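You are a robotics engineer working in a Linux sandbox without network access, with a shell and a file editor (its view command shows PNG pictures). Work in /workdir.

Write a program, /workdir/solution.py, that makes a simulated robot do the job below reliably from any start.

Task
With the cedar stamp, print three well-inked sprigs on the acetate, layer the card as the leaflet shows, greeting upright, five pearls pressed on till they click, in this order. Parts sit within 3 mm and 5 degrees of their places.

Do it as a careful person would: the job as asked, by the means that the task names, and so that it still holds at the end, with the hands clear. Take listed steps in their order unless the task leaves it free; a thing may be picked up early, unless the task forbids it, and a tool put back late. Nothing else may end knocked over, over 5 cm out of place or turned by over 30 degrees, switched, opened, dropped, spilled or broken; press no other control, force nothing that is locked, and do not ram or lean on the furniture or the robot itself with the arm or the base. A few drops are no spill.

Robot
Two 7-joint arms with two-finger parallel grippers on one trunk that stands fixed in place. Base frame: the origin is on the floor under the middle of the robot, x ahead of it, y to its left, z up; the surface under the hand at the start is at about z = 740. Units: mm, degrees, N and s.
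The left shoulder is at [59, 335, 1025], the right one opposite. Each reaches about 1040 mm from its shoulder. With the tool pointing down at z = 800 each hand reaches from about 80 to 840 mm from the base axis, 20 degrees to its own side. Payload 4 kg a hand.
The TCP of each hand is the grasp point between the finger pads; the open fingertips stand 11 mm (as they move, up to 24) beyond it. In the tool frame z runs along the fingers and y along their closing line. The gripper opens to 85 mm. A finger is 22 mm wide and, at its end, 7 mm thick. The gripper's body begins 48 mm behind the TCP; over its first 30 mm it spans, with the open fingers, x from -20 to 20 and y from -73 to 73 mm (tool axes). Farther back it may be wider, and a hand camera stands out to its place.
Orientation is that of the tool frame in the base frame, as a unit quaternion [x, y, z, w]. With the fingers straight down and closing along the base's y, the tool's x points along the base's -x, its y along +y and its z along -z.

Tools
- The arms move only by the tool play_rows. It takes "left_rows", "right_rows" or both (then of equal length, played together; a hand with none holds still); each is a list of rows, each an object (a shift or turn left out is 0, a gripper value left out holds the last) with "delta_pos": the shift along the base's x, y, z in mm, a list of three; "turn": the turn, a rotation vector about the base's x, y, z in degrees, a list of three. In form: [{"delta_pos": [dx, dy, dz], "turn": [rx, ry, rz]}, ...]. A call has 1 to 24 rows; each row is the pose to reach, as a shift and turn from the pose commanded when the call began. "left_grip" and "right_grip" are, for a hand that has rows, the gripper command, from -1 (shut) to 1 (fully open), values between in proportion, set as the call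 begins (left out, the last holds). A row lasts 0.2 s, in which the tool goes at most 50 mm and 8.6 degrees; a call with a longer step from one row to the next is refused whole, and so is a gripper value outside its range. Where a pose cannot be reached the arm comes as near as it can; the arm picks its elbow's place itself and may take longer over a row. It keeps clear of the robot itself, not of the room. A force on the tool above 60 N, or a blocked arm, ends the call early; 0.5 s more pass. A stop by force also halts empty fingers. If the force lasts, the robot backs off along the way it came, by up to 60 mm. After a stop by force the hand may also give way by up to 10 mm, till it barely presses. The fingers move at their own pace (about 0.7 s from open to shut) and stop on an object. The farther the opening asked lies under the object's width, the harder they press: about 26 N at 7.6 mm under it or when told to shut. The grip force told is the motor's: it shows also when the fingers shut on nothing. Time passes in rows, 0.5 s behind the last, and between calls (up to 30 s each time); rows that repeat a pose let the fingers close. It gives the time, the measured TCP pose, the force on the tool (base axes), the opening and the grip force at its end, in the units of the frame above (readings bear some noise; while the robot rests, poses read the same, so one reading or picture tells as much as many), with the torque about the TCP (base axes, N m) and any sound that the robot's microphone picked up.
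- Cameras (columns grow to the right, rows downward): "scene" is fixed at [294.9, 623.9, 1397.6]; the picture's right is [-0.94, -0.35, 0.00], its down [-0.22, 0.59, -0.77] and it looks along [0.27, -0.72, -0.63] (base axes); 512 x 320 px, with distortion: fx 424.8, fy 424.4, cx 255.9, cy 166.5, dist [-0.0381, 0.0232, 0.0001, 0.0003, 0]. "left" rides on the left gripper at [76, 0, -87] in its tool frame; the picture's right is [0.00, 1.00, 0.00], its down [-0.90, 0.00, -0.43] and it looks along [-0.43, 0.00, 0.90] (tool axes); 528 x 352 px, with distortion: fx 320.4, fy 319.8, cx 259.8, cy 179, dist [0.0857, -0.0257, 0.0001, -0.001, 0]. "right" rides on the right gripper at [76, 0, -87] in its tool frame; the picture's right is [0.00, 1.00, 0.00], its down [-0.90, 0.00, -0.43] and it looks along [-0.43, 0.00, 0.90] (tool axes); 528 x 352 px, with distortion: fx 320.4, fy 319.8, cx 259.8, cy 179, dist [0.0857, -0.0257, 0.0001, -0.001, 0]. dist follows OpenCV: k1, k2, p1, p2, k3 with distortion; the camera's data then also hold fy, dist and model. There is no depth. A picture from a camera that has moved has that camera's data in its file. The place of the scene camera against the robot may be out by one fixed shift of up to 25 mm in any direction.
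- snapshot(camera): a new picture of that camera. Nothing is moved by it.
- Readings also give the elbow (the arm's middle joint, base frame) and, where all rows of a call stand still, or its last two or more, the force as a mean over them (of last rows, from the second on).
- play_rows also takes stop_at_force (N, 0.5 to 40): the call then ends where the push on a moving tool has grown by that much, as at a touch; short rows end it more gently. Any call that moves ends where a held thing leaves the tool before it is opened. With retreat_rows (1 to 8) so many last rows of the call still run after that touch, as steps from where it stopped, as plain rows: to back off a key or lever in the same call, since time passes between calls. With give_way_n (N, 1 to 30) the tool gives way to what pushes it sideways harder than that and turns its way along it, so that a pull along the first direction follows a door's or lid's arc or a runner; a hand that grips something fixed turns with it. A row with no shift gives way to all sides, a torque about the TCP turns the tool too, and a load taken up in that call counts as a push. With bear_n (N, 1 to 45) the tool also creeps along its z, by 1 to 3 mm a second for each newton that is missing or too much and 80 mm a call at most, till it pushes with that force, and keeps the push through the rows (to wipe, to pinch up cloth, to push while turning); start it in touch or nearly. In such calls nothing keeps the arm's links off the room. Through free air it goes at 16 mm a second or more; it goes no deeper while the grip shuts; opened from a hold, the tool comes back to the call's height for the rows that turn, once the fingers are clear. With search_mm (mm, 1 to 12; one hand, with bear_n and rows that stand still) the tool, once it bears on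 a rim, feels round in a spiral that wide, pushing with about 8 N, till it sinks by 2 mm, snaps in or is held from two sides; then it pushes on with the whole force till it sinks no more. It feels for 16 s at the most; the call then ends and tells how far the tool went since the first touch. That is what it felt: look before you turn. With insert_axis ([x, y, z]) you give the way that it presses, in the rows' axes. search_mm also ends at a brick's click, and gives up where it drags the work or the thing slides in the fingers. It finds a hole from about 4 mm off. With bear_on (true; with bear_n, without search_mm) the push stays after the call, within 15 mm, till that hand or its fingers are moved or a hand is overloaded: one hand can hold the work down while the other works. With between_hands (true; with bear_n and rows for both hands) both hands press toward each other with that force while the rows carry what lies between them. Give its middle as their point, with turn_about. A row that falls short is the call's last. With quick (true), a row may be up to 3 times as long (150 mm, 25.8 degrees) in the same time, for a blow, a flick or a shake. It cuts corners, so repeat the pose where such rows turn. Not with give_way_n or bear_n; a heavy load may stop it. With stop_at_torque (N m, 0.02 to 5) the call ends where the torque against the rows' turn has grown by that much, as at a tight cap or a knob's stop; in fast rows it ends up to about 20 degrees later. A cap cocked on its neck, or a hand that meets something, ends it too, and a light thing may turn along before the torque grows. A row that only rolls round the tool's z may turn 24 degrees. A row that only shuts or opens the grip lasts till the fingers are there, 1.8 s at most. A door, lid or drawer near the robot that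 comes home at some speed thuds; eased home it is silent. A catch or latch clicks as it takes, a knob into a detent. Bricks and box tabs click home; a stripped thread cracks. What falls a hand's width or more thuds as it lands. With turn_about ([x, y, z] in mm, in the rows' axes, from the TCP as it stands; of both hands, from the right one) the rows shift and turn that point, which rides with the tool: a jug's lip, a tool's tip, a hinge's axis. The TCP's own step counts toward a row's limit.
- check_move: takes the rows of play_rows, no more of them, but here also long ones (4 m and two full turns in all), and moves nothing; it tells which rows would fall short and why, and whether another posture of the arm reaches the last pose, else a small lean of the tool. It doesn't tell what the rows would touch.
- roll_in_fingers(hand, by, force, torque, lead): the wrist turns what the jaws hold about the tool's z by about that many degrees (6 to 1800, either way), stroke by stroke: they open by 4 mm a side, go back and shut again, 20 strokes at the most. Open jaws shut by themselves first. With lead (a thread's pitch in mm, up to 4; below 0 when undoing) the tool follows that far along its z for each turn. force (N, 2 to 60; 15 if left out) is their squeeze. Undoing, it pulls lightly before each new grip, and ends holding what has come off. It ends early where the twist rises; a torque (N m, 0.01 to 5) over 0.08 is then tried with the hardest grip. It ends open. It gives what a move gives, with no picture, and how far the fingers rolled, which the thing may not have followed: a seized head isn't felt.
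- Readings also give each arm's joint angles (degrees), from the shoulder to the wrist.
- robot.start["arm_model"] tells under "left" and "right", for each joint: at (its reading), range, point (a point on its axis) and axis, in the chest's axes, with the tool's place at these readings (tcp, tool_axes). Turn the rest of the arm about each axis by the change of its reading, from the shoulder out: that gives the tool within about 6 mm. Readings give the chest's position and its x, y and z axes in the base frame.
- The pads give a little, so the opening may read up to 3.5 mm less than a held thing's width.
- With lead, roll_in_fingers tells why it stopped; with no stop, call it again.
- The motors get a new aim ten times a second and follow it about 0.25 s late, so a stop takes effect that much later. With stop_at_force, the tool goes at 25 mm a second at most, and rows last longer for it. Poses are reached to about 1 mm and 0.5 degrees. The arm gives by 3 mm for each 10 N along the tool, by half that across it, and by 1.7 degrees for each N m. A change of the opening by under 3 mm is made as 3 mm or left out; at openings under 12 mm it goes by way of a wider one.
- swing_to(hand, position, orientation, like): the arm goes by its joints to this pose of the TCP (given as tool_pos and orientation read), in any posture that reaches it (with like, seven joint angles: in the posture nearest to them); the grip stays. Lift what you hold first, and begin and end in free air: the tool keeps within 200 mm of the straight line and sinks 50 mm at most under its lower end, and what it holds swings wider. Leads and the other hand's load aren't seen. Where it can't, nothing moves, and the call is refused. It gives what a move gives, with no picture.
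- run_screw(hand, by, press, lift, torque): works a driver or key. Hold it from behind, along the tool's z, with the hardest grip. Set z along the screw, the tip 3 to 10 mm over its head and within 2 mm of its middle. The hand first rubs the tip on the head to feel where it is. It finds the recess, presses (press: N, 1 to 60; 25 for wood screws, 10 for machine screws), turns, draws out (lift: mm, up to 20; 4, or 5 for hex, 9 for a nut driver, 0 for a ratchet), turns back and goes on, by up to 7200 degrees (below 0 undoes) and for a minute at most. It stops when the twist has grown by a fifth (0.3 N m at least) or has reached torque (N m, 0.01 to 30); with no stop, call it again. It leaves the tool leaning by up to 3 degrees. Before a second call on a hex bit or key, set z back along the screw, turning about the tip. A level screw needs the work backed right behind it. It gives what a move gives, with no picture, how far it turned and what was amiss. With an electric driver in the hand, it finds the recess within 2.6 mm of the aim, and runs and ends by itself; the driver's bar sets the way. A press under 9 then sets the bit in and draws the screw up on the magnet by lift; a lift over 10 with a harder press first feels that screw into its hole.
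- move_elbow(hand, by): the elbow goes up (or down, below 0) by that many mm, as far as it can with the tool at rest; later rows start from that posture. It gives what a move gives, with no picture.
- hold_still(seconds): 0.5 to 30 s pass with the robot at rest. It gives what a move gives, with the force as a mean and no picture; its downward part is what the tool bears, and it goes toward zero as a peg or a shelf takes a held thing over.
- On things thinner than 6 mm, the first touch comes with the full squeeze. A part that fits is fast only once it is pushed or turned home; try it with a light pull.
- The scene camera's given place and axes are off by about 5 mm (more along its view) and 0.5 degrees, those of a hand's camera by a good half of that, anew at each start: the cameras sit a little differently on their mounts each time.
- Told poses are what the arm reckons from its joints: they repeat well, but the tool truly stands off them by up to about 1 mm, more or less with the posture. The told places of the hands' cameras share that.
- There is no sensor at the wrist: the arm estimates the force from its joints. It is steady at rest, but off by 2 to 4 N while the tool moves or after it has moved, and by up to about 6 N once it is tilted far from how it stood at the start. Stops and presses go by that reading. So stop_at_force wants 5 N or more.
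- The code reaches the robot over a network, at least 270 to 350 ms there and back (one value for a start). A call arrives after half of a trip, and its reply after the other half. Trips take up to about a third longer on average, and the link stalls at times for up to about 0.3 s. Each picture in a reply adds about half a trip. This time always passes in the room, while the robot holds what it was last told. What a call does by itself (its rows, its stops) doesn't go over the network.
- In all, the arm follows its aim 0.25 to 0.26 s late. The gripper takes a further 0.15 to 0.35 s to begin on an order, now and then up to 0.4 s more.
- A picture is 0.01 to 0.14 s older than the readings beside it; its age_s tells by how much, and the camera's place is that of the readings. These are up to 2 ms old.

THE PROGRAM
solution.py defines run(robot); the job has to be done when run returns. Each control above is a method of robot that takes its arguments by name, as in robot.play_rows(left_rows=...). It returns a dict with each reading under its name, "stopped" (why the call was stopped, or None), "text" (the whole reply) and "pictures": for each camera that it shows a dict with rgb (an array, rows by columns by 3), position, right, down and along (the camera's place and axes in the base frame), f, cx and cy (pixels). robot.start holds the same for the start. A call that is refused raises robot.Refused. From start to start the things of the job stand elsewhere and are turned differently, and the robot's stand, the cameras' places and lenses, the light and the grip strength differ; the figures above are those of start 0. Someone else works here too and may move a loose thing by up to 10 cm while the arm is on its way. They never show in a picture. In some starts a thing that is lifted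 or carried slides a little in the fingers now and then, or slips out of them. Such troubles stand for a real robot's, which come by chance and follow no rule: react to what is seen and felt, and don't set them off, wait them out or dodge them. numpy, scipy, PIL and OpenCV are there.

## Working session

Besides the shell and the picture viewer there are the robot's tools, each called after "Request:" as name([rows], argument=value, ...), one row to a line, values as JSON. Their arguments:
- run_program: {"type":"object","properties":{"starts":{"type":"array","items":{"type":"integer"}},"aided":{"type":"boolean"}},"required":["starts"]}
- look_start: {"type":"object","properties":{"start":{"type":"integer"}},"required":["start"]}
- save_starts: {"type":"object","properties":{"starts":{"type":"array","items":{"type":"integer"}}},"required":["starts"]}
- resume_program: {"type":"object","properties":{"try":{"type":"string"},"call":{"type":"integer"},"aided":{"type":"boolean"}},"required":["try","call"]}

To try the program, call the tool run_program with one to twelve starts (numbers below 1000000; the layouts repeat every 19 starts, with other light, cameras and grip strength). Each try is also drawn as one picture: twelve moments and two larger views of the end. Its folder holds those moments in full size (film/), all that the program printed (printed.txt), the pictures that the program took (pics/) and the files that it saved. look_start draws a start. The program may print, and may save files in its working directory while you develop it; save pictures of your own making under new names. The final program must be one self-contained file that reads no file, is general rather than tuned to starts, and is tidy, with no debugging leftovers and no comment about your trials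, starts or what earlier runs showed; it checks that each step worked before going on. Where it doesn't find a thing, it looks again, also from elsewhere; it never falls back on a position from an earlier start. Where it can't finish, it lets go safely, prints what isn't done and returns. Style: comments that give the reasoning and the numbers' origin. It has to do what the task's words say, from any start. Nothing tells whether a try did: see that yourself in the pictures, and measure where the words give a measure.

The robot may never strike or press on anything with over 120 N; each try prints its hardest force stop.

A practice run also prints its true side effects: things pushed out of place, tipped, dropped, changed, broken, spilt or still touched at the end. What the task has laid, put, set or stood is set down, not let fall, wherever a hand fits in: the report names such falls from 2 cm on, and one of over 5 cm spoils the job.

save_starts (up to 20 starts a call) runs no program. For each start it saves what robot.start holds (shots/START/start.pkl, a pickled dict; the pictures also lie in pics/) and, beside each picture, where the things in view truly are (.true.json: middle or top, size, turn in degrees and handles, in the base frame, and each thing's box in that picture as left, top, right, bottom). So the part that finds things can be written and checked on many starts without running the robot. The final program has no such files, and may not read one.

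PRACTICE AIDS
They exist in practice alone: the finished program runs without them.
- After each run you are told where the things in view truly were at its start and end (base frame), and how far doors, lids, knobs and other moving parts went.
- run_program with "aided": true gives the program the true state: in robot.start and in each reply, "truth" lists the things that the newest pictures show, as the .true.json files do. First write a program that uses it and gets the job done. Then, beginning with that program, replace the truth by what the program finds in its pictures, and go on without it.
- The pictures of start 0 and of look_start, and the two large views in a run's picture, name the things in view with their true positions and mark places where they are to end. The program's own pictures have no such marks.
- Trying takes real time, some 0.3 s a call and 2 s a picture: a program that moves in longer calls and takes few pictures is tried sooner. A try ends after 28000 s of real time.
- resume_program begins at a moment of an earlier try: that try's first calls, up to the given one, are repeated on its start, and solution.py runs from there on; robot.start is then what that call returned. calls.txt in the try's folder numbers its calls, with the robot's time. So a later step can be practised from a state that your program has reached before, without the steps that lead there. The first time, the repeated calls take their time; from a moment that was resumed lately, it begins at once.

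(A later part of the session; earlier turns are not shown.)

Request:
run_program(starts=[124,125,126,127,128,129,130,131,132,133,134,135])

```text
start 124: the program ran to its end; ended at 812 s after 441 calls; force stops 0; side effects: none; picture: runs/062_start124/film.png
truly, at the start (base frame, mm): cedar stamp middle [670.0, 215.0, 758.0], turned -90.0 degrees; framed acetate window middle [540.0, 160.0, 750.0], turned -90.0 degrees; red ribbon band middle [660.0, -240.0, 757.0], turned -90.0 degrees; green spacer band middle [738.0, -240.0, 757.0], turned -90.0 degrees; gold card frame middle [540.0, -240.0, 757.0], turned -90.0 degrees; cream greeting band middle [495.0, -40.0, 757.0], turned -90.0 degrees; white holly band middle [742.0, -40.0, 761.0], turned -90.0 degrees; large red pearl middle [740.0, 90.0, 754.0], turned -90.0 degrees; large red pearl middle [675.0, 90.0, 754.0], turned -90.0 degrees; large red pearl middle [740.0, 148.0, 754.0], turned -90.0 degrees; large red pearl middle [675.0, 148.0, 754.0], turned -90.0 degrees; large red pearl middle [740.0, 206.0, 754.0], turned -90.0 degrees; green ink pad middle [565.0, 340.0, 748.0], turned -90.0 degrees; music paper card back middle [620.0, -40.0, 764.0], turned -90.0 degrees; card project board middle [620.0, -40.0, 755.0], turned -90.0 degrees; red napkin middle [564.0, -495.0, 757.0], its own corners [[629.0, -398.0, 745.0], [587.0, -464.0, 740.0], [487.0, -590.0, 741.0], [609.0, -483.0, 778.0]], 28% lying open
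truly, at the end (base frame, mm): framed acetate window middle [622.0, -42.0, 760.0], turned -90.0 degrees; red ribbon band middle [575.0, -42.0, 753.0], turned -90.0 degrees; green spacer band middle [675.0, -41.0, 753.0], turned -90.0 degrees; gold card frame middle [621.0, -41.0, 767.0], turned -90.0 degrees; cream greeting band middle [566.0, -41.0, 771.0], turned -90.0 degrees; white holly band middle [678.0, -41.0, 775.0], turned -90.0 degrees; large red pearl middle [565.0, 15.0, 782.0], turned -120.0 degrees; large red pearl middle [677.0, -97.0, 782.0], turned -15.0 degrees; large red pearl middle [565.0, -97.0, 782.0], turned -16.0 degrees; large red pearl middle [678.0, -41.0, 781.0], turned -136.0 degrees; large red pearl middle [677.0, 15.0, 782.0], turned -90.0 degrees; music paper card back middle [621.0, -41.0, 764.0], turned -90.0 degrees; card project board middle [620.0, -40.0, 755.0], turned -90.0 degrees; green ink pad middle [563.0, 339.0, 748.0], turned -91.0 degrees; card leaflet middle [925.0, -135.0, 873.0], turned -88.0 degrees
done: the sprigs
done: the green band
done: the red band
done: the acetate window
done: the gold frame
done: the holly band
done: the greeting band
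done: the pearls

start 125: the program ran to its end; ended at 817 s after 430 calls; force stops 0; side effects: none; picture: runs/062_start125/film.png
truly, at the start (base frame, mm): cedar stamp middle [670.0, 265.0, 758.0], turned -90.0 degrees; framed acetate window middle [540.0, 210.0, 750.0], turned -90.0 degrees; red ribbon band middle [660.0, -190.0, 757.0], turned -90.0 degrees; green spacer band middle [738.0, -190.0, 757.0], turned -90.0 degrees; gold card frame middle [540.0, -190.0, 757.0], turned -90.0 degrees; cream greeting band middle [495.0, 10.0, 757.0], turned -90.0 degrees; white holly band middle [742.0, 10.0, 761.0], turned -90.0 degrees; large red pearl middle [740.0, 140.0, 754.0], turned -90.0 degrees; large red pearl middle [675.0, 140.0, 754.0], turned -90.0 degrees; large red pearl middle [740.0, 198.0, 754.0], turned -90.0 degrees; large red pearl middle [675.0, 198.0, 754.0], turned -90.0 degrees; large red pearl middle [740.0, 256.0, 754.0], turned -90.0 degrees; green ink pad middle [565.0, 390.0, 748.0], turned -90.0 degrees; music paper card back middle [620.0, 10.0, 764.0], turned -90.0 degrees; card project board middle [620.0, 10.0, 755.0], turned -90.0 degrees
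truly, at the end (base frame, mm): cedar stamp middle [671.0, 265.0, 758.0], turned -90.0 degrees; framed acetate window middle [621.0, 9.0, 760.0], turned -90.0 degrees; red ribbon band middle [574.0, 9.0, 753.0], turned -90.0 degrees; green spacer band middle [674.0, 9.0, 753.0], turned -90.0 degrees; gold card frame middle [621.0, 9.0, 767.0], turned -90.0 degrees; cream greeting band middle [566.0, 9.0, 771.0], turned -90.0 degrees; white holly band middle [678.0, 9.0, 775.0], turned -90.0 degrees; large red pearl middle [565.0, 65.0, 782.0], turned -116.0 degrees; large red pearl middle [678.0, 9.0, 781.0], turned 150.0 degrees; large red pearl middle [565.0, -47.0, 782.0], turned 90.0 degrees; large red pearl middle [677.0, -47.0, 782.0], turned 74.0 degrees; large red pearl middle [677.0, 65.0, 782.0], turned 29.0 degrees; music paper card back middle [621.0, 9.0, 764.0], turned -90.0 degrees; card project board middle [620.0, 10.0, 755.0], turned -90.0 degrees; green ink pad middle [564.0, 391.0, 748.0], turned -90.0 degrees; card leaflet middle [914.0, 71.0, 873.0], turned -89.0 degrees
done: the sprigs
done: the green band
done: the red band
done: the acetate window
done: the gold frame
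done: the holly band
done: the greeting band
done: the pearls

start 126: the program ran to its end; ended at 873 s after 449 calls; force stops 0; side effects: none; picture: runs/062_start126/film.png
truly, at the start (base frame, mm): cedar stamp middle [670.0, 265.0, 758.0], turned -90.0 degrees; framed acetate window middle [540.0, 210.0, 750.0], turned -90.0 degrees; red ribbon band middle [660.0, -190.0, 757.0], turned -90.0 degrees; green spacer band middle [738.0, -190.0, 757.0], turned -90.0 degrees; gold card frame middle [540.0, -190.0, 757.0], turned -90.0 degrees; cream greeting band middle [495.0, 10.0, 757.0], turned -90.0 degrees; white holly band middle [690.0, -90.0, 752.0], turned -1.0 degrees; large red pearl middle [740.0, 140.0, 754.0], turned -90.0 degrees; large red pearl middle [675.0, 140.0, 754.0], turned -90.0 degrees; large red pearl middle [740.0, 198.0, 754.0], turned -90.0 degrees; large red pearl middle [806.0, 350.0, 748.0], turned 162.0 degrees; large red pearl middle [740.0, 256.0, 754.0], turned -90.0 degrees; green ink pad middle [565.0, 390.0, 748.0], turned -90.0 degrees; music paper card back middle [620.0, 10.0, 764.0], turned -90.0 degrees; card project board middle [620.0, 10.0, 755.0], turned -90.0 degrees; red napkin middle [564.0, -445.0, 757.0], its own corners [[629.0, -348.0, 745.0], [587.0, -414.0, 740.0], [487.0, -540.0, 741.0], [609.0, -433.0, 778.0]], 28% lying open
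truly, at the end (base frame, mm): cedar stamp middle [671.0, 265.0, 758.0], turned -90.0 degrees; framed acetate window middle [621.0, 9.0, 760.0], turned -90.0 degrees; red ribbon band middle [574.0, 8.0, 753.0], turned -90.0 degrees; green spacer band middle [674.0, 9.0, 753.0], turned -90.0 degrees; gold card frame middle [621.0, 9.0, 767.0], turned -90.0 degrees; cream greeting band middle [566.0, 8.0, 771.0], turned -90.0 degrees; white holly band middle [678.0, 8.0, 775.0], turned -90.0 degrees; large red pearl middle [565.0, -47.0, 782.0], turned -30.0 degrees; large red pearl middle [677.0, -47.0, 782.0], turned 64.0 degrees; large red pearl middle [678.0, 8.0, 781.0], turned -4.0 degrees; large red pearl middle [565.0, 65.0, 782.0], turned 103.0 degrees; large red pearl middle [677.0, 65.0, 782.0], turned 105.0 degrees; music paper card back middle [621.0, 9.0, 764.0], turned -90.0 degrees; card project board middle [620.0, 10.0, 755.0], turned -90.0 degrees; green ink pad middle [561.0, 390.0, 748.0], turned -92.0 degrees; card leaflet middle [921.0, -49.0, 873.0], turned -93.0 degrees
done: the sprigs
done: the green band
done: the red band
the acetate window slipped out of the fingers
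done: the acetate window
done: the gold frame
done: the holly band
done: the greeting band
done: the pearls

start 127: the program ran to its end; ended at 1007 s after 580 calls; force stops 0; side effects: none; picture: runs/062_start127/film.png
truly, at the start (base frame, mm): cedar stamp middle [670.0, 215.0, 758.0], turned -90.0 degrees; framed acetate window middle [540.0, 160.0, 750.0], turned -90.0 degrees; red ribbon band middle [660.0, -240.0, 757.0], turned -90.0 degrees; green spacer band middle [738.0, -240.0, 757.0], turned -90.0 degrees; gold card frame middle [540.0, -240.0, 757.0], turned -90.0 degrees; cream greeting band middle [495.0, -40.0, 757.0], turned -90.0 degrees; white holly band middle [742.0, -40.0, 761.0], turned -90.0 degrees; large red pearl middle [740.0, 90.0, 754.0], turned -90.0 degrees; large red pearl middle [675.0, 90.0, 754.0], turned -90.0 degrees; large red pearl middle [740.0, 148.0, 754.0], turned -90.0 degrees; large red pearl middle [675.0, 148.0, 754.0], turned -90.0 degrees; large red pearl middle [703.0, 302.0, 748.0], turned 35.0 degrees; green ink pad middle [565.0, 340.0, 748.0], turned -90.0 degrees; music paper card back middle [620.0, -40.0, 764.0], turned -90.0 degrees; card project board middle [620.0, -40.0, 755.0], turned -90.0 degrees
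truly, at the end (base frame, mm): cedar stamp middle [671.0, 215.0, 758.0], turned -90.0 degrees; framed acetate window middle [622.0, -40.0, 760.0], turned -90.0 degrees; red ribbon band middle [575.0, -40.0, 753.0], turned -90.0 degrees; green spacer band middle [674.0, -41.0, 753.0], turned -91.0 degrees; gold card frame middle [621.0, -40.0, 767.0], turned -90.0 degrees; cream greeting band middle [566.0, -39.0, 771.0], turned -90.0 degrees; white holly band middle [678.0, -41.0, 775.0], turned -90.0 degrees; large red pearl middle [565.0, 16.0, 782.0], turned -136.0 degrees; large red pearl middle [677.0, -96.0, 782.0], turned -16.0 degrees; large red pearl middle [565.0, -96.0, 782.0], turned -30.0 degrees; large red pearl middle [678.0, -41.0, 781.0], turned 19.0 degrees; large red pearl middle [677.0, 16.0, 782.0], turned -26.0 degrees; music paper card back middle [621.0, -40.0, 764.0], turned -90.0 degrees; card project board middle [620.0, -40.0, 755.0], turned -90.0 degrees; green ink pad middle [564.0, 341.0, 748.0], turned -91.0 degrees; card leaflet middle [918.0, -31.0, 873.0], turned -92.0 degrees
done: the sprigs
done: the green band
done: the red band
done: the acetate window
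the gold frame slipped out of the fingers
done: the gold frame
done: the holly band
done: the greeting band
done: the pearls

start 128: the program ran to its end; ended at 859 s after 450 calls; force stops 0; side effects: none; picture: runs/062_start128/film.png
truly, at the start (base frame, mm): cedar stamp middle [670.0, 315.0, 758.0], turned -90.0 degrees; framed acetate window middle [540.0, 260.0, 750.0], turned -90.0 degrees; red ribbon band middle [660.0, -140.0, 757.0], turned -90.0 degrees; green spacer band middle [738.0, -140.0, 757.0], turned -90.0 degrees; gold card frame middle [540.0, -140.0, 757.0], turned -90.0 degrees; cream greeting band middle [495.0, 60.0, 757.0], turned -90.0 degrees; white holly band middle [742.0, 60.0, 761.0], turned -90.0 degrees; large red pearl middle [740.0, 190.0, 754.0], turned -90.0 degrees; large red pearl middle [675.0, 190.0, 754.0], turned -90.0 degrees; large red pearl middle [740.0, 248.0, 754.0], turned -90.0 degrees; large red pearl middle [675.0, 248.0, 754.0], turned -90.0 degrees; large red pearl middle [740.0, 306.0, 754.0], turned -90.0 degrees; green ink pad middle [565.0, 440.0, 748.0], turned -90.0 degrees; music paper card back middle [620.0, 60.0, 764.0], turned -90.0 degrees; card project board middle [620.0, 60.0, 755.0], turned -90.0 degrees
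truly, at the end (base frame, mm): cedar stamp middle [670.0, 315.0, 758.0], turned -90.0 degrees; framed acetate window middle [621.0, 59.0, 760.0], turned -90.0 degrees; red ribbon band middle [575.0, 59.0, 753.0], turned -90.0 degrees; green spacer band middle [674.0, 60.0, 753.0], turned -90.0 degrees; gold card frame middle [621.0, 59.0, 767.0], turned -90.0 degrees; cream greeting band middle [566.0, 58.0, 771.0], turned -90.0 degrees; white holly band middle [678.0, 59.0, 775.0], turned -90.0 degrees; large red pearl middle [565.0, 115.0, 782.0], turned 16.0 degrees; large red pearl middle [677.0, 3.0, 782.0], turned -45.0 degrees; large red pearl middle [565.0, 3.0, 782.0], turned -74.0 degrees; large red pearl middle [678.0, 59.0, 781.0], turned -148.0 degrees; large red pearl middle [677.0, 115.0, 782.0], turned 30.0 degrees; music paper card back middle [621.0, 59.0, 764.0], turned -90.0 degrees; card project board middle [620.0, 60.0, 755.0], turned -90.0 degrees; green ink pad middle [562.0, 439.0, 748.0], turned -91.0 degrees; card leaflet middle [918.0, 74.0, 873.0], turned -91.0 degrees
done: the sprigs
done: the green band
done: the red band
done: the acetate window
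the gold frame slipped out of the fingers
done: the gold frame
done: the holly band
done: the greeting band
done: the pearls

start 129: the program ran to its end; ended at 831 s after 441 calls; force stops 0; side effects: none; picture: runs/062_start129/film.png
truly, at the start (base frame, mm): cedar stamp middle [670.0, 215.0, 758.0], turned -90.0 degrees; framed acetate window middle [540.0, 160.0, 750.0], turned -90.0 degrees; red ribbon band middle [660.0, -240.0, 757.0], turned -90.0 degrees; green spacer band middle [738.0, -240.0, 757.0], turned -90.0 degrees; gold card frame middle [540.0, -240.0, 757.0], turned -90.0 degrees; cream greeting band middle [495.0, -40.0, 757.0], turned -90.0 degrees; white holly band middle [730.0, -2.0, 761.0], turned -98.0 degrees; large red pearl middle [740.0, 90.0, 754.0], turned -90.0 degrees; large red pearl middle [675.0, 90.0, 754.0], turned -90.0 degrees; large red pearl middle [740.0, 148.0, 754.0], turned -90.0 degrees; large red pearl middle [675.0, 148.0, 754.0], turned -90.0 degrees; large red pearl middle [740.0, 206.0, 754.0], turned -90.0 degrees; music paper card back middle [620.0, -40.0, 764.0], turned -90.0 degrees; card project board middle [620.0, -40.0, 755.0], turned -90.0 degrees; green ink pad middle [565.0, 340.0, 748.0], turned -90.0 degrees; red napkin middle [564.0, -495.0, 757.0], its own corners [[629.0, -398.0, 745.0], [587.0, -464.0, 740.0], [487.0, -590.0, 741.0], [609.0, -483.0, 778.0]], 28% lying open
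truly, at the end (base frame, mm): cedar stamp middle [671.0, 215.0, 758.0], turned -90.0 degrees; framed acetate window middle [621.0, -41.0, 760.0], turned -90.0 degrees; red ribbon band middle [575.0, -40.0, 753.0], turned -90.0 degrees; green spacer band middle [674.0, -40.0, 753.0], turned -90.0 degrees; gold card frame middle [621.0, -40.0, 767.0], turned -90.0 degrees; cream greeting band middle [566.0, -40.0, 771.0], turned -90.0 degrees; white holly band middle [678.0, -41.0, 775.0], turned -90.0 degrees; large red pearl middle [565.0, 16.0, 782.0], turned -119.0 degrees; large red pearl middle [677.0, -96.0, 782.0], turned 0.0 degrees; large red pearl middle [565.0, -96.0, 782.0], turned -30.0 degrees; large red pearl middle [678.0, -41.0, 781.0], turned 29.0 degrees; large red pearl middle [677.0, 16.0, 782.0], turned -75.0 degrees; music paper card back middle [621.0, -40.0, 764.0], turned -90.0 degrees; card project board middle [620.0, -40.0, 755.0], turned -90.0 degrees; green ink pad middle [562.0, 340.0, 748.0], turned -91.0 degrees; card leaflet middle [918.0, -17.0, 873.0], turned -89.0 degrees
done: the sprigs
done: the green band
done: the red band
done: the acetate window
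done: the gold frame
done: the holly band
done: the greeting band
done: the pearls

start 130: the program ran to its end; ended at 832 s after 457 calls; force stops 0; side effects: none; picture: runs/062_start130/film.png
truly, at the start (base frame, mm): cedar stamp middle [670.0, 215.0, 758.0], turned -90.0 degrees; framed acetate window middle [540.0, 160.0, 750.0], turned -90.0 degrees; red ribbon band middle [660.0, -240.0, 757.0], turned -90.0 degrees; green spacer band middle [738.0, -240.0, 757.0], turned -90.0 degrees; gold card frame middle [540.0, -240.0, 757.0], turned -90.0 degrees; cream greeting band middle [495.0, -40.0, 757.0], turned -90.0 degrees; white holly band middle [742.0, -40.0, 761.0], turned -90.0 degrees; large red pearl middle [740.0, 90.0, 754.0], turned -90.0 degrees; large red pearl middle [675.0, 90.0, 754.0], turned -90.0 degrees; large red pearl middle [740.0, 148.0, 754.0], turned -90.0 degrees; large red pearl middle [675.0, 148.0, 754.0], turned -90.0 degrees; large red pearl middle [740.0, 206.0, 754.0], turned -90.0 degrees; green ink pad middle [565.0, 340.0, 748.0], turned -90.0 degrees; music paper card back middle [620.0, -40.0, 764.0], turned -90.0 degrees; card project board middle [620.0, -40.0, 755.0], turned -90.0 degrees; red napkin middle [564.0, -495.0, 757.0], its own corners [[629.0, -398.0, 745.0], [587.0, -464.0, 740.0], [487.0, -590.0, 741.0], [609.0, -483.0, 778.0]], 28% lying open
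truly, at the end (base frame, mm): framed acetate window middle [621.0, -42.0, 760.0], turned -90.0 degrees; red ribbon band middle [574.0, -41.0, 753.0], turned -90.0 degrees; green spacer band middle [674.0, -42.0, 753.0], turned -90.0 degrees; gold card frame middle [620.0, -41.0, 767.0], turned -90.0 degrees; cream greeting band middle [565.0, -41.0, 771.0], turned -90.0 degrees; white holly band middle [677.0, -41.0, 775.0], turned -90.0 degrees; large red pearl middle [565.0, 15.0, 782.0], turned -120.0 degrees; large red pearl middle [677.0, -97.0, 782.0], turned 0.0 degrees; large red pearl middle [565.0, -97.0, 782.0], turned -30.0 degrees; large red pearl middle [677.0, -41.0, 781.0], turned -150.0 degrees; large red pearl middle [677.0, 15.0, 782.0], turned -74.0 degrees; music paper card back middle [621.0, -41.0, 764.0], turned -90.0 degrees; card project board middle [620.0, -40.0, 755.0], turned -90.0 degrees; green ink pad middle [561.0, 340.0, 748.0], turned -91.0 degrees; card leaflet middle [920.0, -54.0, 873.0], turned -90.0 degrees
done: the sprigs
done: the green band
done: the red band
done: the acetate window
done: the gold frame
done: the holly band
done: the greeting band
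done: the pearls

start 131: the program ran to its end; ended at 1230 s after 612 calls; force stops 0; side effects: none; picture: runs/062_start131/film.png
truly, at the start (base frame, mm): cedar stamp middle [670.0, 165.0, 758.0], turned -90.0 degrees; framed acetate window middle [540.0, 110.0, 750.0], turned -90.0 degrees; red ribbon band middle [660.0, -290.0, 757.0], turned -90.0 degrees; green spacer band middle [738.0, -290.0, 757.0], turned -90.0 degrees; gold card frame middle [540.0, -290.0, 757.0], turned -90.0 degrees; cream greeting band middle [495.0, -90.0, 757.0], turned -90.0 degrees; white holly band middle [742.0, -90.0, 761.0], turned -90.0 degrees; large red pearl middle [740.0, 40.0, 754.0], turned -90.0 degrees; large red pearl middle [675.0, 40.0, 754.0], turned -90.0 degrees; large red pearl middle [740.0, 98.0, 754.0], turned -90.0 degrees; large red pearl middle [675.0, 98.0, 754.0], turned -90.0 degrees; large red pearl middle [699.0, 289.0, 748.0], turned -104.0 degrees; music paper card back middle [620.0, -90.0, 764.0], turned -90.0 degrees; card project board middle [620.0, -90.0, 755.0], turned -90.0 degrees; green ink pad middle [565.0, 290.0, 748.0], turned -90.0 degrees
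truly, at the end (base frame, mm): cedar stamp middle [670.0, 165.0, 758.0], turned -90.0 degrees; framed acetate window middle [621.0, -89.0, 760.0], turned -90.0 degrees; red ribbon band middle [575.0, -90.0, 753.0], turned -90.0 degrees; green spacer band middle [674.0, -90.0, 753.0], turned -89.0 degrees; gold card frame middle [620.0, -90.0, 767.0], turned -90.0 degrees; cream greeting band middle [565.0, -90.0, 771.0], turned -90.0 degrees; white holly band middle [677.0, -90.0, 775.0], turned -90.0 degrees; large red pearl middle [741.0, 40.0, 754.0], turned -91.0 degrees; large red pearl middle [749.0, 56.0, 754.0], turned -136.0 degrees; large red pearl middle [677.0, -34.0, 782.0], turned 47.0 degrees; red napkin middle [564.0, -545.0, 757.0], its own corners [[629.0, -448.0, 745.0], [587.0, -514.0, 740.0], [487.0, -640.0, 741.0], [609.0, -533.0, 778.0]], 28% lying open; green ink pad middle [566.0, 291.0, 748.0], turned -90.0 degrees; folded cream t-shirt middle [773.0, -543.0, 771.0], turned -89.0 degrees; folded cream t-shirt middle [766.0, -538.0, 750.0], turned -91.0 degrees; music paper card back middle [621.0, -90.0, 764.0], turned -90.0 degrees; card project board middle [620.0, -90.0, 755.0], turned -90.0 degrees
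done: the sprigs
done: the green band
done: the red band
the acetate window slipped out of the fingers
done: the acetate window
done: the gold frame
done: the holly band
done: the greeting band
the pearl slipped out of the fingers
the pearl could not be gripped
the pearl could not be gripped
2 of the pearls are not on; not done: the pearls

start 132: the program ran to its end; ended at 816 s after 437 calls; force stops 0; side effects: none; picture: runs/062_start132/film.png
truly, at the start (base frame, mm): cedar stamp middle [670.0, 315.0, 758.0], turned -90.0 degrees; framed acetate window middle [540.0, 260.0, 750.0], turned -90.0 degrees; red ribbon band middle [660.0, -140.0, 757.0], turned -90.0 degrees; green spacer band middle [738.0, -140.0, 757.0], turned -90.0 degrees; gold card frame middle [540.0, -140.0, 757.0], turned -90.0 degrees; cream greeting band middle [495.0, 60.0, 757.0], turned -90.0 degrees; white holly band middle [742.0, 60.0, 761.0], turned -90.0 degrees; large red pearl middle [740.0, 190.0, 754.0], turned -90.0 degrees; large red pearl middle [675.0, 190.0, 754.0], turned -90.0 degrees; large red pearl middle [740.0, 248.0, 754.0], turned -90.0 degrees; large red pearl middle [675.0, 248.0, 754.0], turned -90.0 degrees; large red pearl middle [740.0, 306.0, 754.0], turned -90.0 degrees; green ink pad middle [565.0, 440.0, 748.0], turned -90.0 degrees; music paper card back middle [620.0, 60.0, 764.0], turned -90.0 degrees; card project board middle [620.0, 60.0, 755.0], turned -90.0 degrees; red napkin middle [564.0, -395.0, 757.0], its own corners [[630.0, -298.0, 745.0], [587.0, -364.0, 740.0], [487.0, -490.0, 741.0], [609.0, -383.0, 778.0]], 28% lying open
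truly, at the end (base frame, mm): cedar stamp middle [670.0, 315.0, 758.0], turned -90.0 degrees; framed acetate window middle [621.0, 59.0, 760.0], turned -90.0 degrees; red ribbon band middle [575.0, 59.0, 753.0], turned -90.0 degrees; green spacer band middle [674.0, 59.0, 753.0], turned -90.0 degrees; gold card frame middle [621.0, 59.0, 767.0], turned -90.0 degrees; cream greeting band middle [566.0, 59.0, 771.0], turned -90.0 degrees; white holly band middle [678.0, 59.0, 775.0], turned -90.0 degrees; large red pearl middle [566.0, 115.0, 782.0], turned 15.0 degrees; large red pearl middle [677.0, 3.0, 782.0], turned -75.0 degrees; large red pearl middle [565.0, 3.0, 782.0], turned -75.0 degrees; large red pearl middle [678.0, 59.0, 781.0], turned -150.0 degrees; large red pearl middle [678.0, 115.0, 782.0], turned 106.0 degrees; music paper card back middle [621.0, 59.0, 764.0], turned -90.0 degrees; card project board middle [620.0, 60.0, 755.0], turned -90.0 degrees; green ink pad middle [562.0, 442.0, 748.0], turned -90.0 degrees; card leaflet middle [929.0, 59.0, 873.0], turned -91.0 degrees
done: the sprigs
done: the green band
done: the red band
done: the acetate window
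done: the gold frame
done: the holly band
done: the greeting band
done: the pearls

start 133: the program ran to its end; ended at 827 s after 428 calls; force stops 0; side effects: none; picture: runs/062_start133/film.png
truly, at the start (base frame, mm): cedar stamp middle [670.0, 165.0, 758.0], turned -90.0 degrees; framed acetate window middle [540.0, 110.0, 750.0], turned -90.0 degrees; red ribbon band middle [660.0, -290.0, 757.0], turned -90.0 degrees; green spacer band middle [738.0, -290.0, 757.0], turned -90.0 degrees; gold card frame middle [540.0, -290.0, 757.0], turned -90.0 degrees; cream greeting band middle [495.0, -90.0, 757.0], turned -90.0 degrees; white holly band middle [742.0, -90.0, 761.0], turned -90.0 degrees; large red pearl middle [740.0, 40.0, 754.0], turned -90.0 degrees; large red pearl middle [675.0, 40.0, 754.0], turned -90.0 degrees; large red pearl middle [740.0, 98.0, 754.0], turned -90.0 degrees; large red pearl middle [675.0, 98.0, 754.0], turned -90.0 degrees; large red pearl middle [720.0, 294.0, 748.0], turned 62.0 degrees; green ink pad middle [565.0, 290.0, 748.0], turned -90.0 degrees; music paper card back middle [620.0, -90.0, 764.0], turned -90.0 degrees; card project board middle [620.0, -90.0, 755.0], turned -90.0 degrees
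truly, at the end (base frame, mm): cedar stamp middle [671.0, 165.0, 758.0], turned -90.0 degrees; framed acetate window middle [621.0, -90.0, 760.0], turned -90.0 degrees; red ribbon band middle [575.0, -90.0, 753.0], turned -90.0 degrees; green spacer band middle [674.0, -91.0, 753.0], turned -90.0 degrees; gold card frame middle [621.0, -91.0, 767.0], turned -90.0 degrees; cream greeting band middle [566.0, -90.0, 771.0], turned -90.0 degrees; white holly band middle [678.0, -91.0, 775.0], turned -90.0 degrees; large red pearl middle [565.0, -34.0, 782.0], turned -112.0 degrees; large red pearl middle [677.0, -147.0, 782.0], turned -22.0 degrees; large red pearl middle [565.0, -146.0, 782.0], turned -75.0 degrees; large red pearl middle [678.0, -91.0, 781.0], turned 0.0 degrees; large red pearl middle [677.0, -35.0, 782.0], turned 130.0 degrees; music paper card back middle [621.0, -90.0, 764.0], turned -90.0 degrees; card project board middle [620.0, -90.0, 755.0], turned -90.0 degrees; green ink pad middle [561.0, 290.0, 748.0], turned -90.0 degrees; card leaflet middle [931.0, -132.0, 873.0], turned -90.0 degrees
done: the sprigs
done: the green band
done: the red band
done: the acetate window
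done: the gold frame
done: the holly band
done: the greeting band
done: the pearls

start 134: the program ran to its end; ended at 826 s after 443 calls; force stops 0; side effects: none; picture: runs/062_start134/film.png
truly, at the start (base frame, mm): cedar stamp middle [670.0, 165.0, 758.0], turned -90.0 degrees; framed acetate window middle [540.0, 110.0, 750.0], turned -90.0 degrees; red ribbon band middle [660.0, -290.0, 757.0], turned -90.0 degrees; green spacer band middle [738.0, -290.0, 757.0], turned -90.0 degrees; gold card frame middle [540.0, -290.0, 757.0], turned -90.0 degrees; cream greeting band middle [495.0, -90.0, 757.0], turned -90.0 degrees; white holly band middle [742.0, -90.0, 761.0], turned -90.0 degrees; large red pearl middle [740.0, 40.0, 754.0], turned -90.0 degrees; large red pearl middle [675.0, 40.0, 754.0], turned -90.0 degrees; large red pearl middle [740.0, 98.0, 754.0], turned -90.0 degrees; large red pearl middle [675.0, 98.0, 754.0], turned -90.0 degrees; large red pearl middle [699.0, 294.0, 748.0], turned -145.0 degrees; green ink pad middle [565.0, 290.0, 748.0], turned -90.0 degrees; music paper card back middle [620.0, -90.0, 764.0], turned -90.0 degrees; card project board middle [620.0, -90.0, 755.0], turned -90.0 degrees; red napkin middle [564.0, -545.0, 757.0], its own corners [[629.0, -448.0, 745.0], [587.0, -514.0, 740.0], [487.0, -640.0, 741.0], [609.0, -533.0, 778.0]], 28% lying open
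truly, at the end (base frame, mm): cedar stamp middle [736.0, 176.0, 758.0], turned -90.0 degrees; framed acetate window middle [621.0, -90.0, 760.0], turned -90.0 degrees; red ribbon band middle [574.0, -89.0, 753.0], turned -90.0 degrees; green spacer band middle [674.0, -90.0, 753.0], turned -90.0 degrees; gold card frame middle [621.0, -90.0, 767.0], turned -90.0 degrees; cream greeting band middle [566.0, -89.0, 771.0], turned -90.0 degrees; white holly band middle [677.0, -90.0, 775.0], turned -90.0 degrees; large red pearl middle [565.0, -33.0, 782.0], turned -105.0 degrees; large red pearl middle [677.0, -146.0, 782.0], turned 16.0 degrees; large red pearl middle [565.0, -145.0, 782.0], turned -31.0 degrees; large red pearl middle [677.0, -90.0, 781.0], turned 0.0 degrees; large red pearl middle [677.0, -34.0, 782.0], turned -10.0 degrees; music paper card back middle [621.0, -89.0, 764.0], turned -90.0 degrees; card project board middle [620.0, -90.0, 755.0], turned -90.0 degrees; card leaflet middle [914.0, -98.0, 873.0], turned -92.0 degrees; green ink pad middle [564.0, 292.0, 748.0], turned -90.0 degrees
done: the sprigs
done: the green band
done: the red band
done: the acetate window
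done: the gold frame
done: the holly band
done: the greeting band
done: the pearls

start 135: the program ran to its end; ended at 883 s after 463 calls; force stops 0; side effects: none; picture: runs/062_start135/film.png
truly, at the start (base frame, mm): cedar stamp middle [670.0, 315.0, 758.0], turned -90.0 degrees; framed acetate window middle [540.0, 260.0, 750.0], turned -90.0 degrees; red ribbon band middle [660.0, -140.0, 757.0], turned -90.0 degrees; green spacer band middle [738.0, -140.0, 757.0], turned -90.0 degrees; gold card frame middle [540.0, -140.0, 757.0], turned -90.0 degrees; cream greeting band middle [495.0, 60.0, 757.0], turned -90.0 degrees; white holly band middle [717.0, 84.0, 757.0], turned -86.0 degrees; large red pearl middle [740.0, 190.0, 754.0], turned -90.0 degrees; large red pearl middle [675.0, 190.0, 754.0], turned -90.0 degrees; large red pearl middle [740.0, 248.0, 754.0], turned -90.0 degrees; large red pearl middle [675.0, 248.0, 754.0], turned -90.0 degrees; large red pearl middle [740.0, 306.0, 754.0], turned -90.0 degrees; green ink pad middle [565.0, 440.0, 748.0], turned -90.0 degrees; music paper card back middle [620.0, 60.0, 764.0], turned -90.0 degrees; card project board middle [620.0, 60.0, 755.0], turned -90.0 degrees
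truly, at the end (base frame, mm): cedar stamp middle [670.0, 314.0, 758.0], turned -91.0 degrees; framed acetate window middle [621.0, 60.0, 760.0], turned -90.0 degrees; red ribbon band middle [574.0, 60.0, 753.0], turned -90.0 degrees; green spacer band middle [674.0, 60.0, 753.0], turned -90.0 degrees; gold card frame middle [621.0, 59.0, 767.0], turned -90.0 degrees; cream greeting band middle [565.0, 59.0, 771.0], turned -90.0 degrees; white holly band middle [677.0, 60.0, 775.0], turned -90.0 degrees; large red pearl middle [565.0, 115.0, 782.0], turned -121.0 degrees; large red pearl middle [677.0, 4.0, 782.0], turned -45.0 degrees; large red pearl middle [677.0, 116.0, 782.0], turned 29.0 degrees; large red pearl middle [677.0, 60.0, 781.0], turned -149.0 degrees; large red pearl middle [565.0, 3.0, 782.0], turned -151.0 degrees; music paper card back middle [621.0, 60.0, 764.0], turned -90.0 degrees; card project board middle [620.0, 60.0, 755.0], turned -90.0 degrees; green ink pad middle [563.0, 440.0, 748.0], turned -91.0 degrees; card leaflet middle [914.0, 92.0, 873.0], turned -89.0 degrees
done: the sprigs
done: the green band
done: the red band
done: the acetate window
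the gold frame slipped out of the fingers
done: the gold frame
done: the holly band
done: the greeting band
done: the pearls
```

```bash
cd /workdir; ls runs | tail -20; cat runs/062_start131/printed.txt; wc -l runs/062_start131/calls.txt; ls runs/062_start131/pics | tail -60
```

```text
061_start80
061_start81
061_start82
061_start83
061_start84
061_start85
061_start86
061_start87
062_start124
062_start125
062_start126
062_start127
062_start128
062_start129
062_start130
062_start131
062_start132
062_start133
062_start134
062_start135
done: the sprigs
done: the green band
done: the red band
the acetate window slipped out of the fingers
done: the acetate window
done: the gold frame
done: the holly band
done: the greeting band
the pearl slipped out of the fingers
the pearl could not be gripped
the pearl could not be gripped
2 of the pearls are not on; not done: the pearls
612 runs/062_start131/calls.txt
533_left.json
533_left.png
535_left.json
535_left.png
545_left.json
545_left.png
558_left.json
558_left.png
561_left.json
561_left.png
569_left.json
569_left.png
582_right.json
582_right.png
587_left.json
587_left.png
590_right.json
590_right.png
594_left.json
594_left.png
597_right.json
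597_right.png
601_left.json
601_left.png
605_right.json
605_right.png
609_left.json
609_left.png
612_right.json
612_right.png
616_left.json
616_left.png
619_right.json
619_right.png
623_left.json
623_left.png
627_right.json
627_right.png
631_left.json
631_left.png
634_right.json
634_right.png
638_left.json
638_left.png
641_right.json
641_right.png
645_left.json
645_left.png
649_right.json
649_right.png
653_left.json
653_left.png
656_right.json
656_right.png
660_left.json
660_left.png
663_right.json
663_right.png
667_right.json
667_right.png
```

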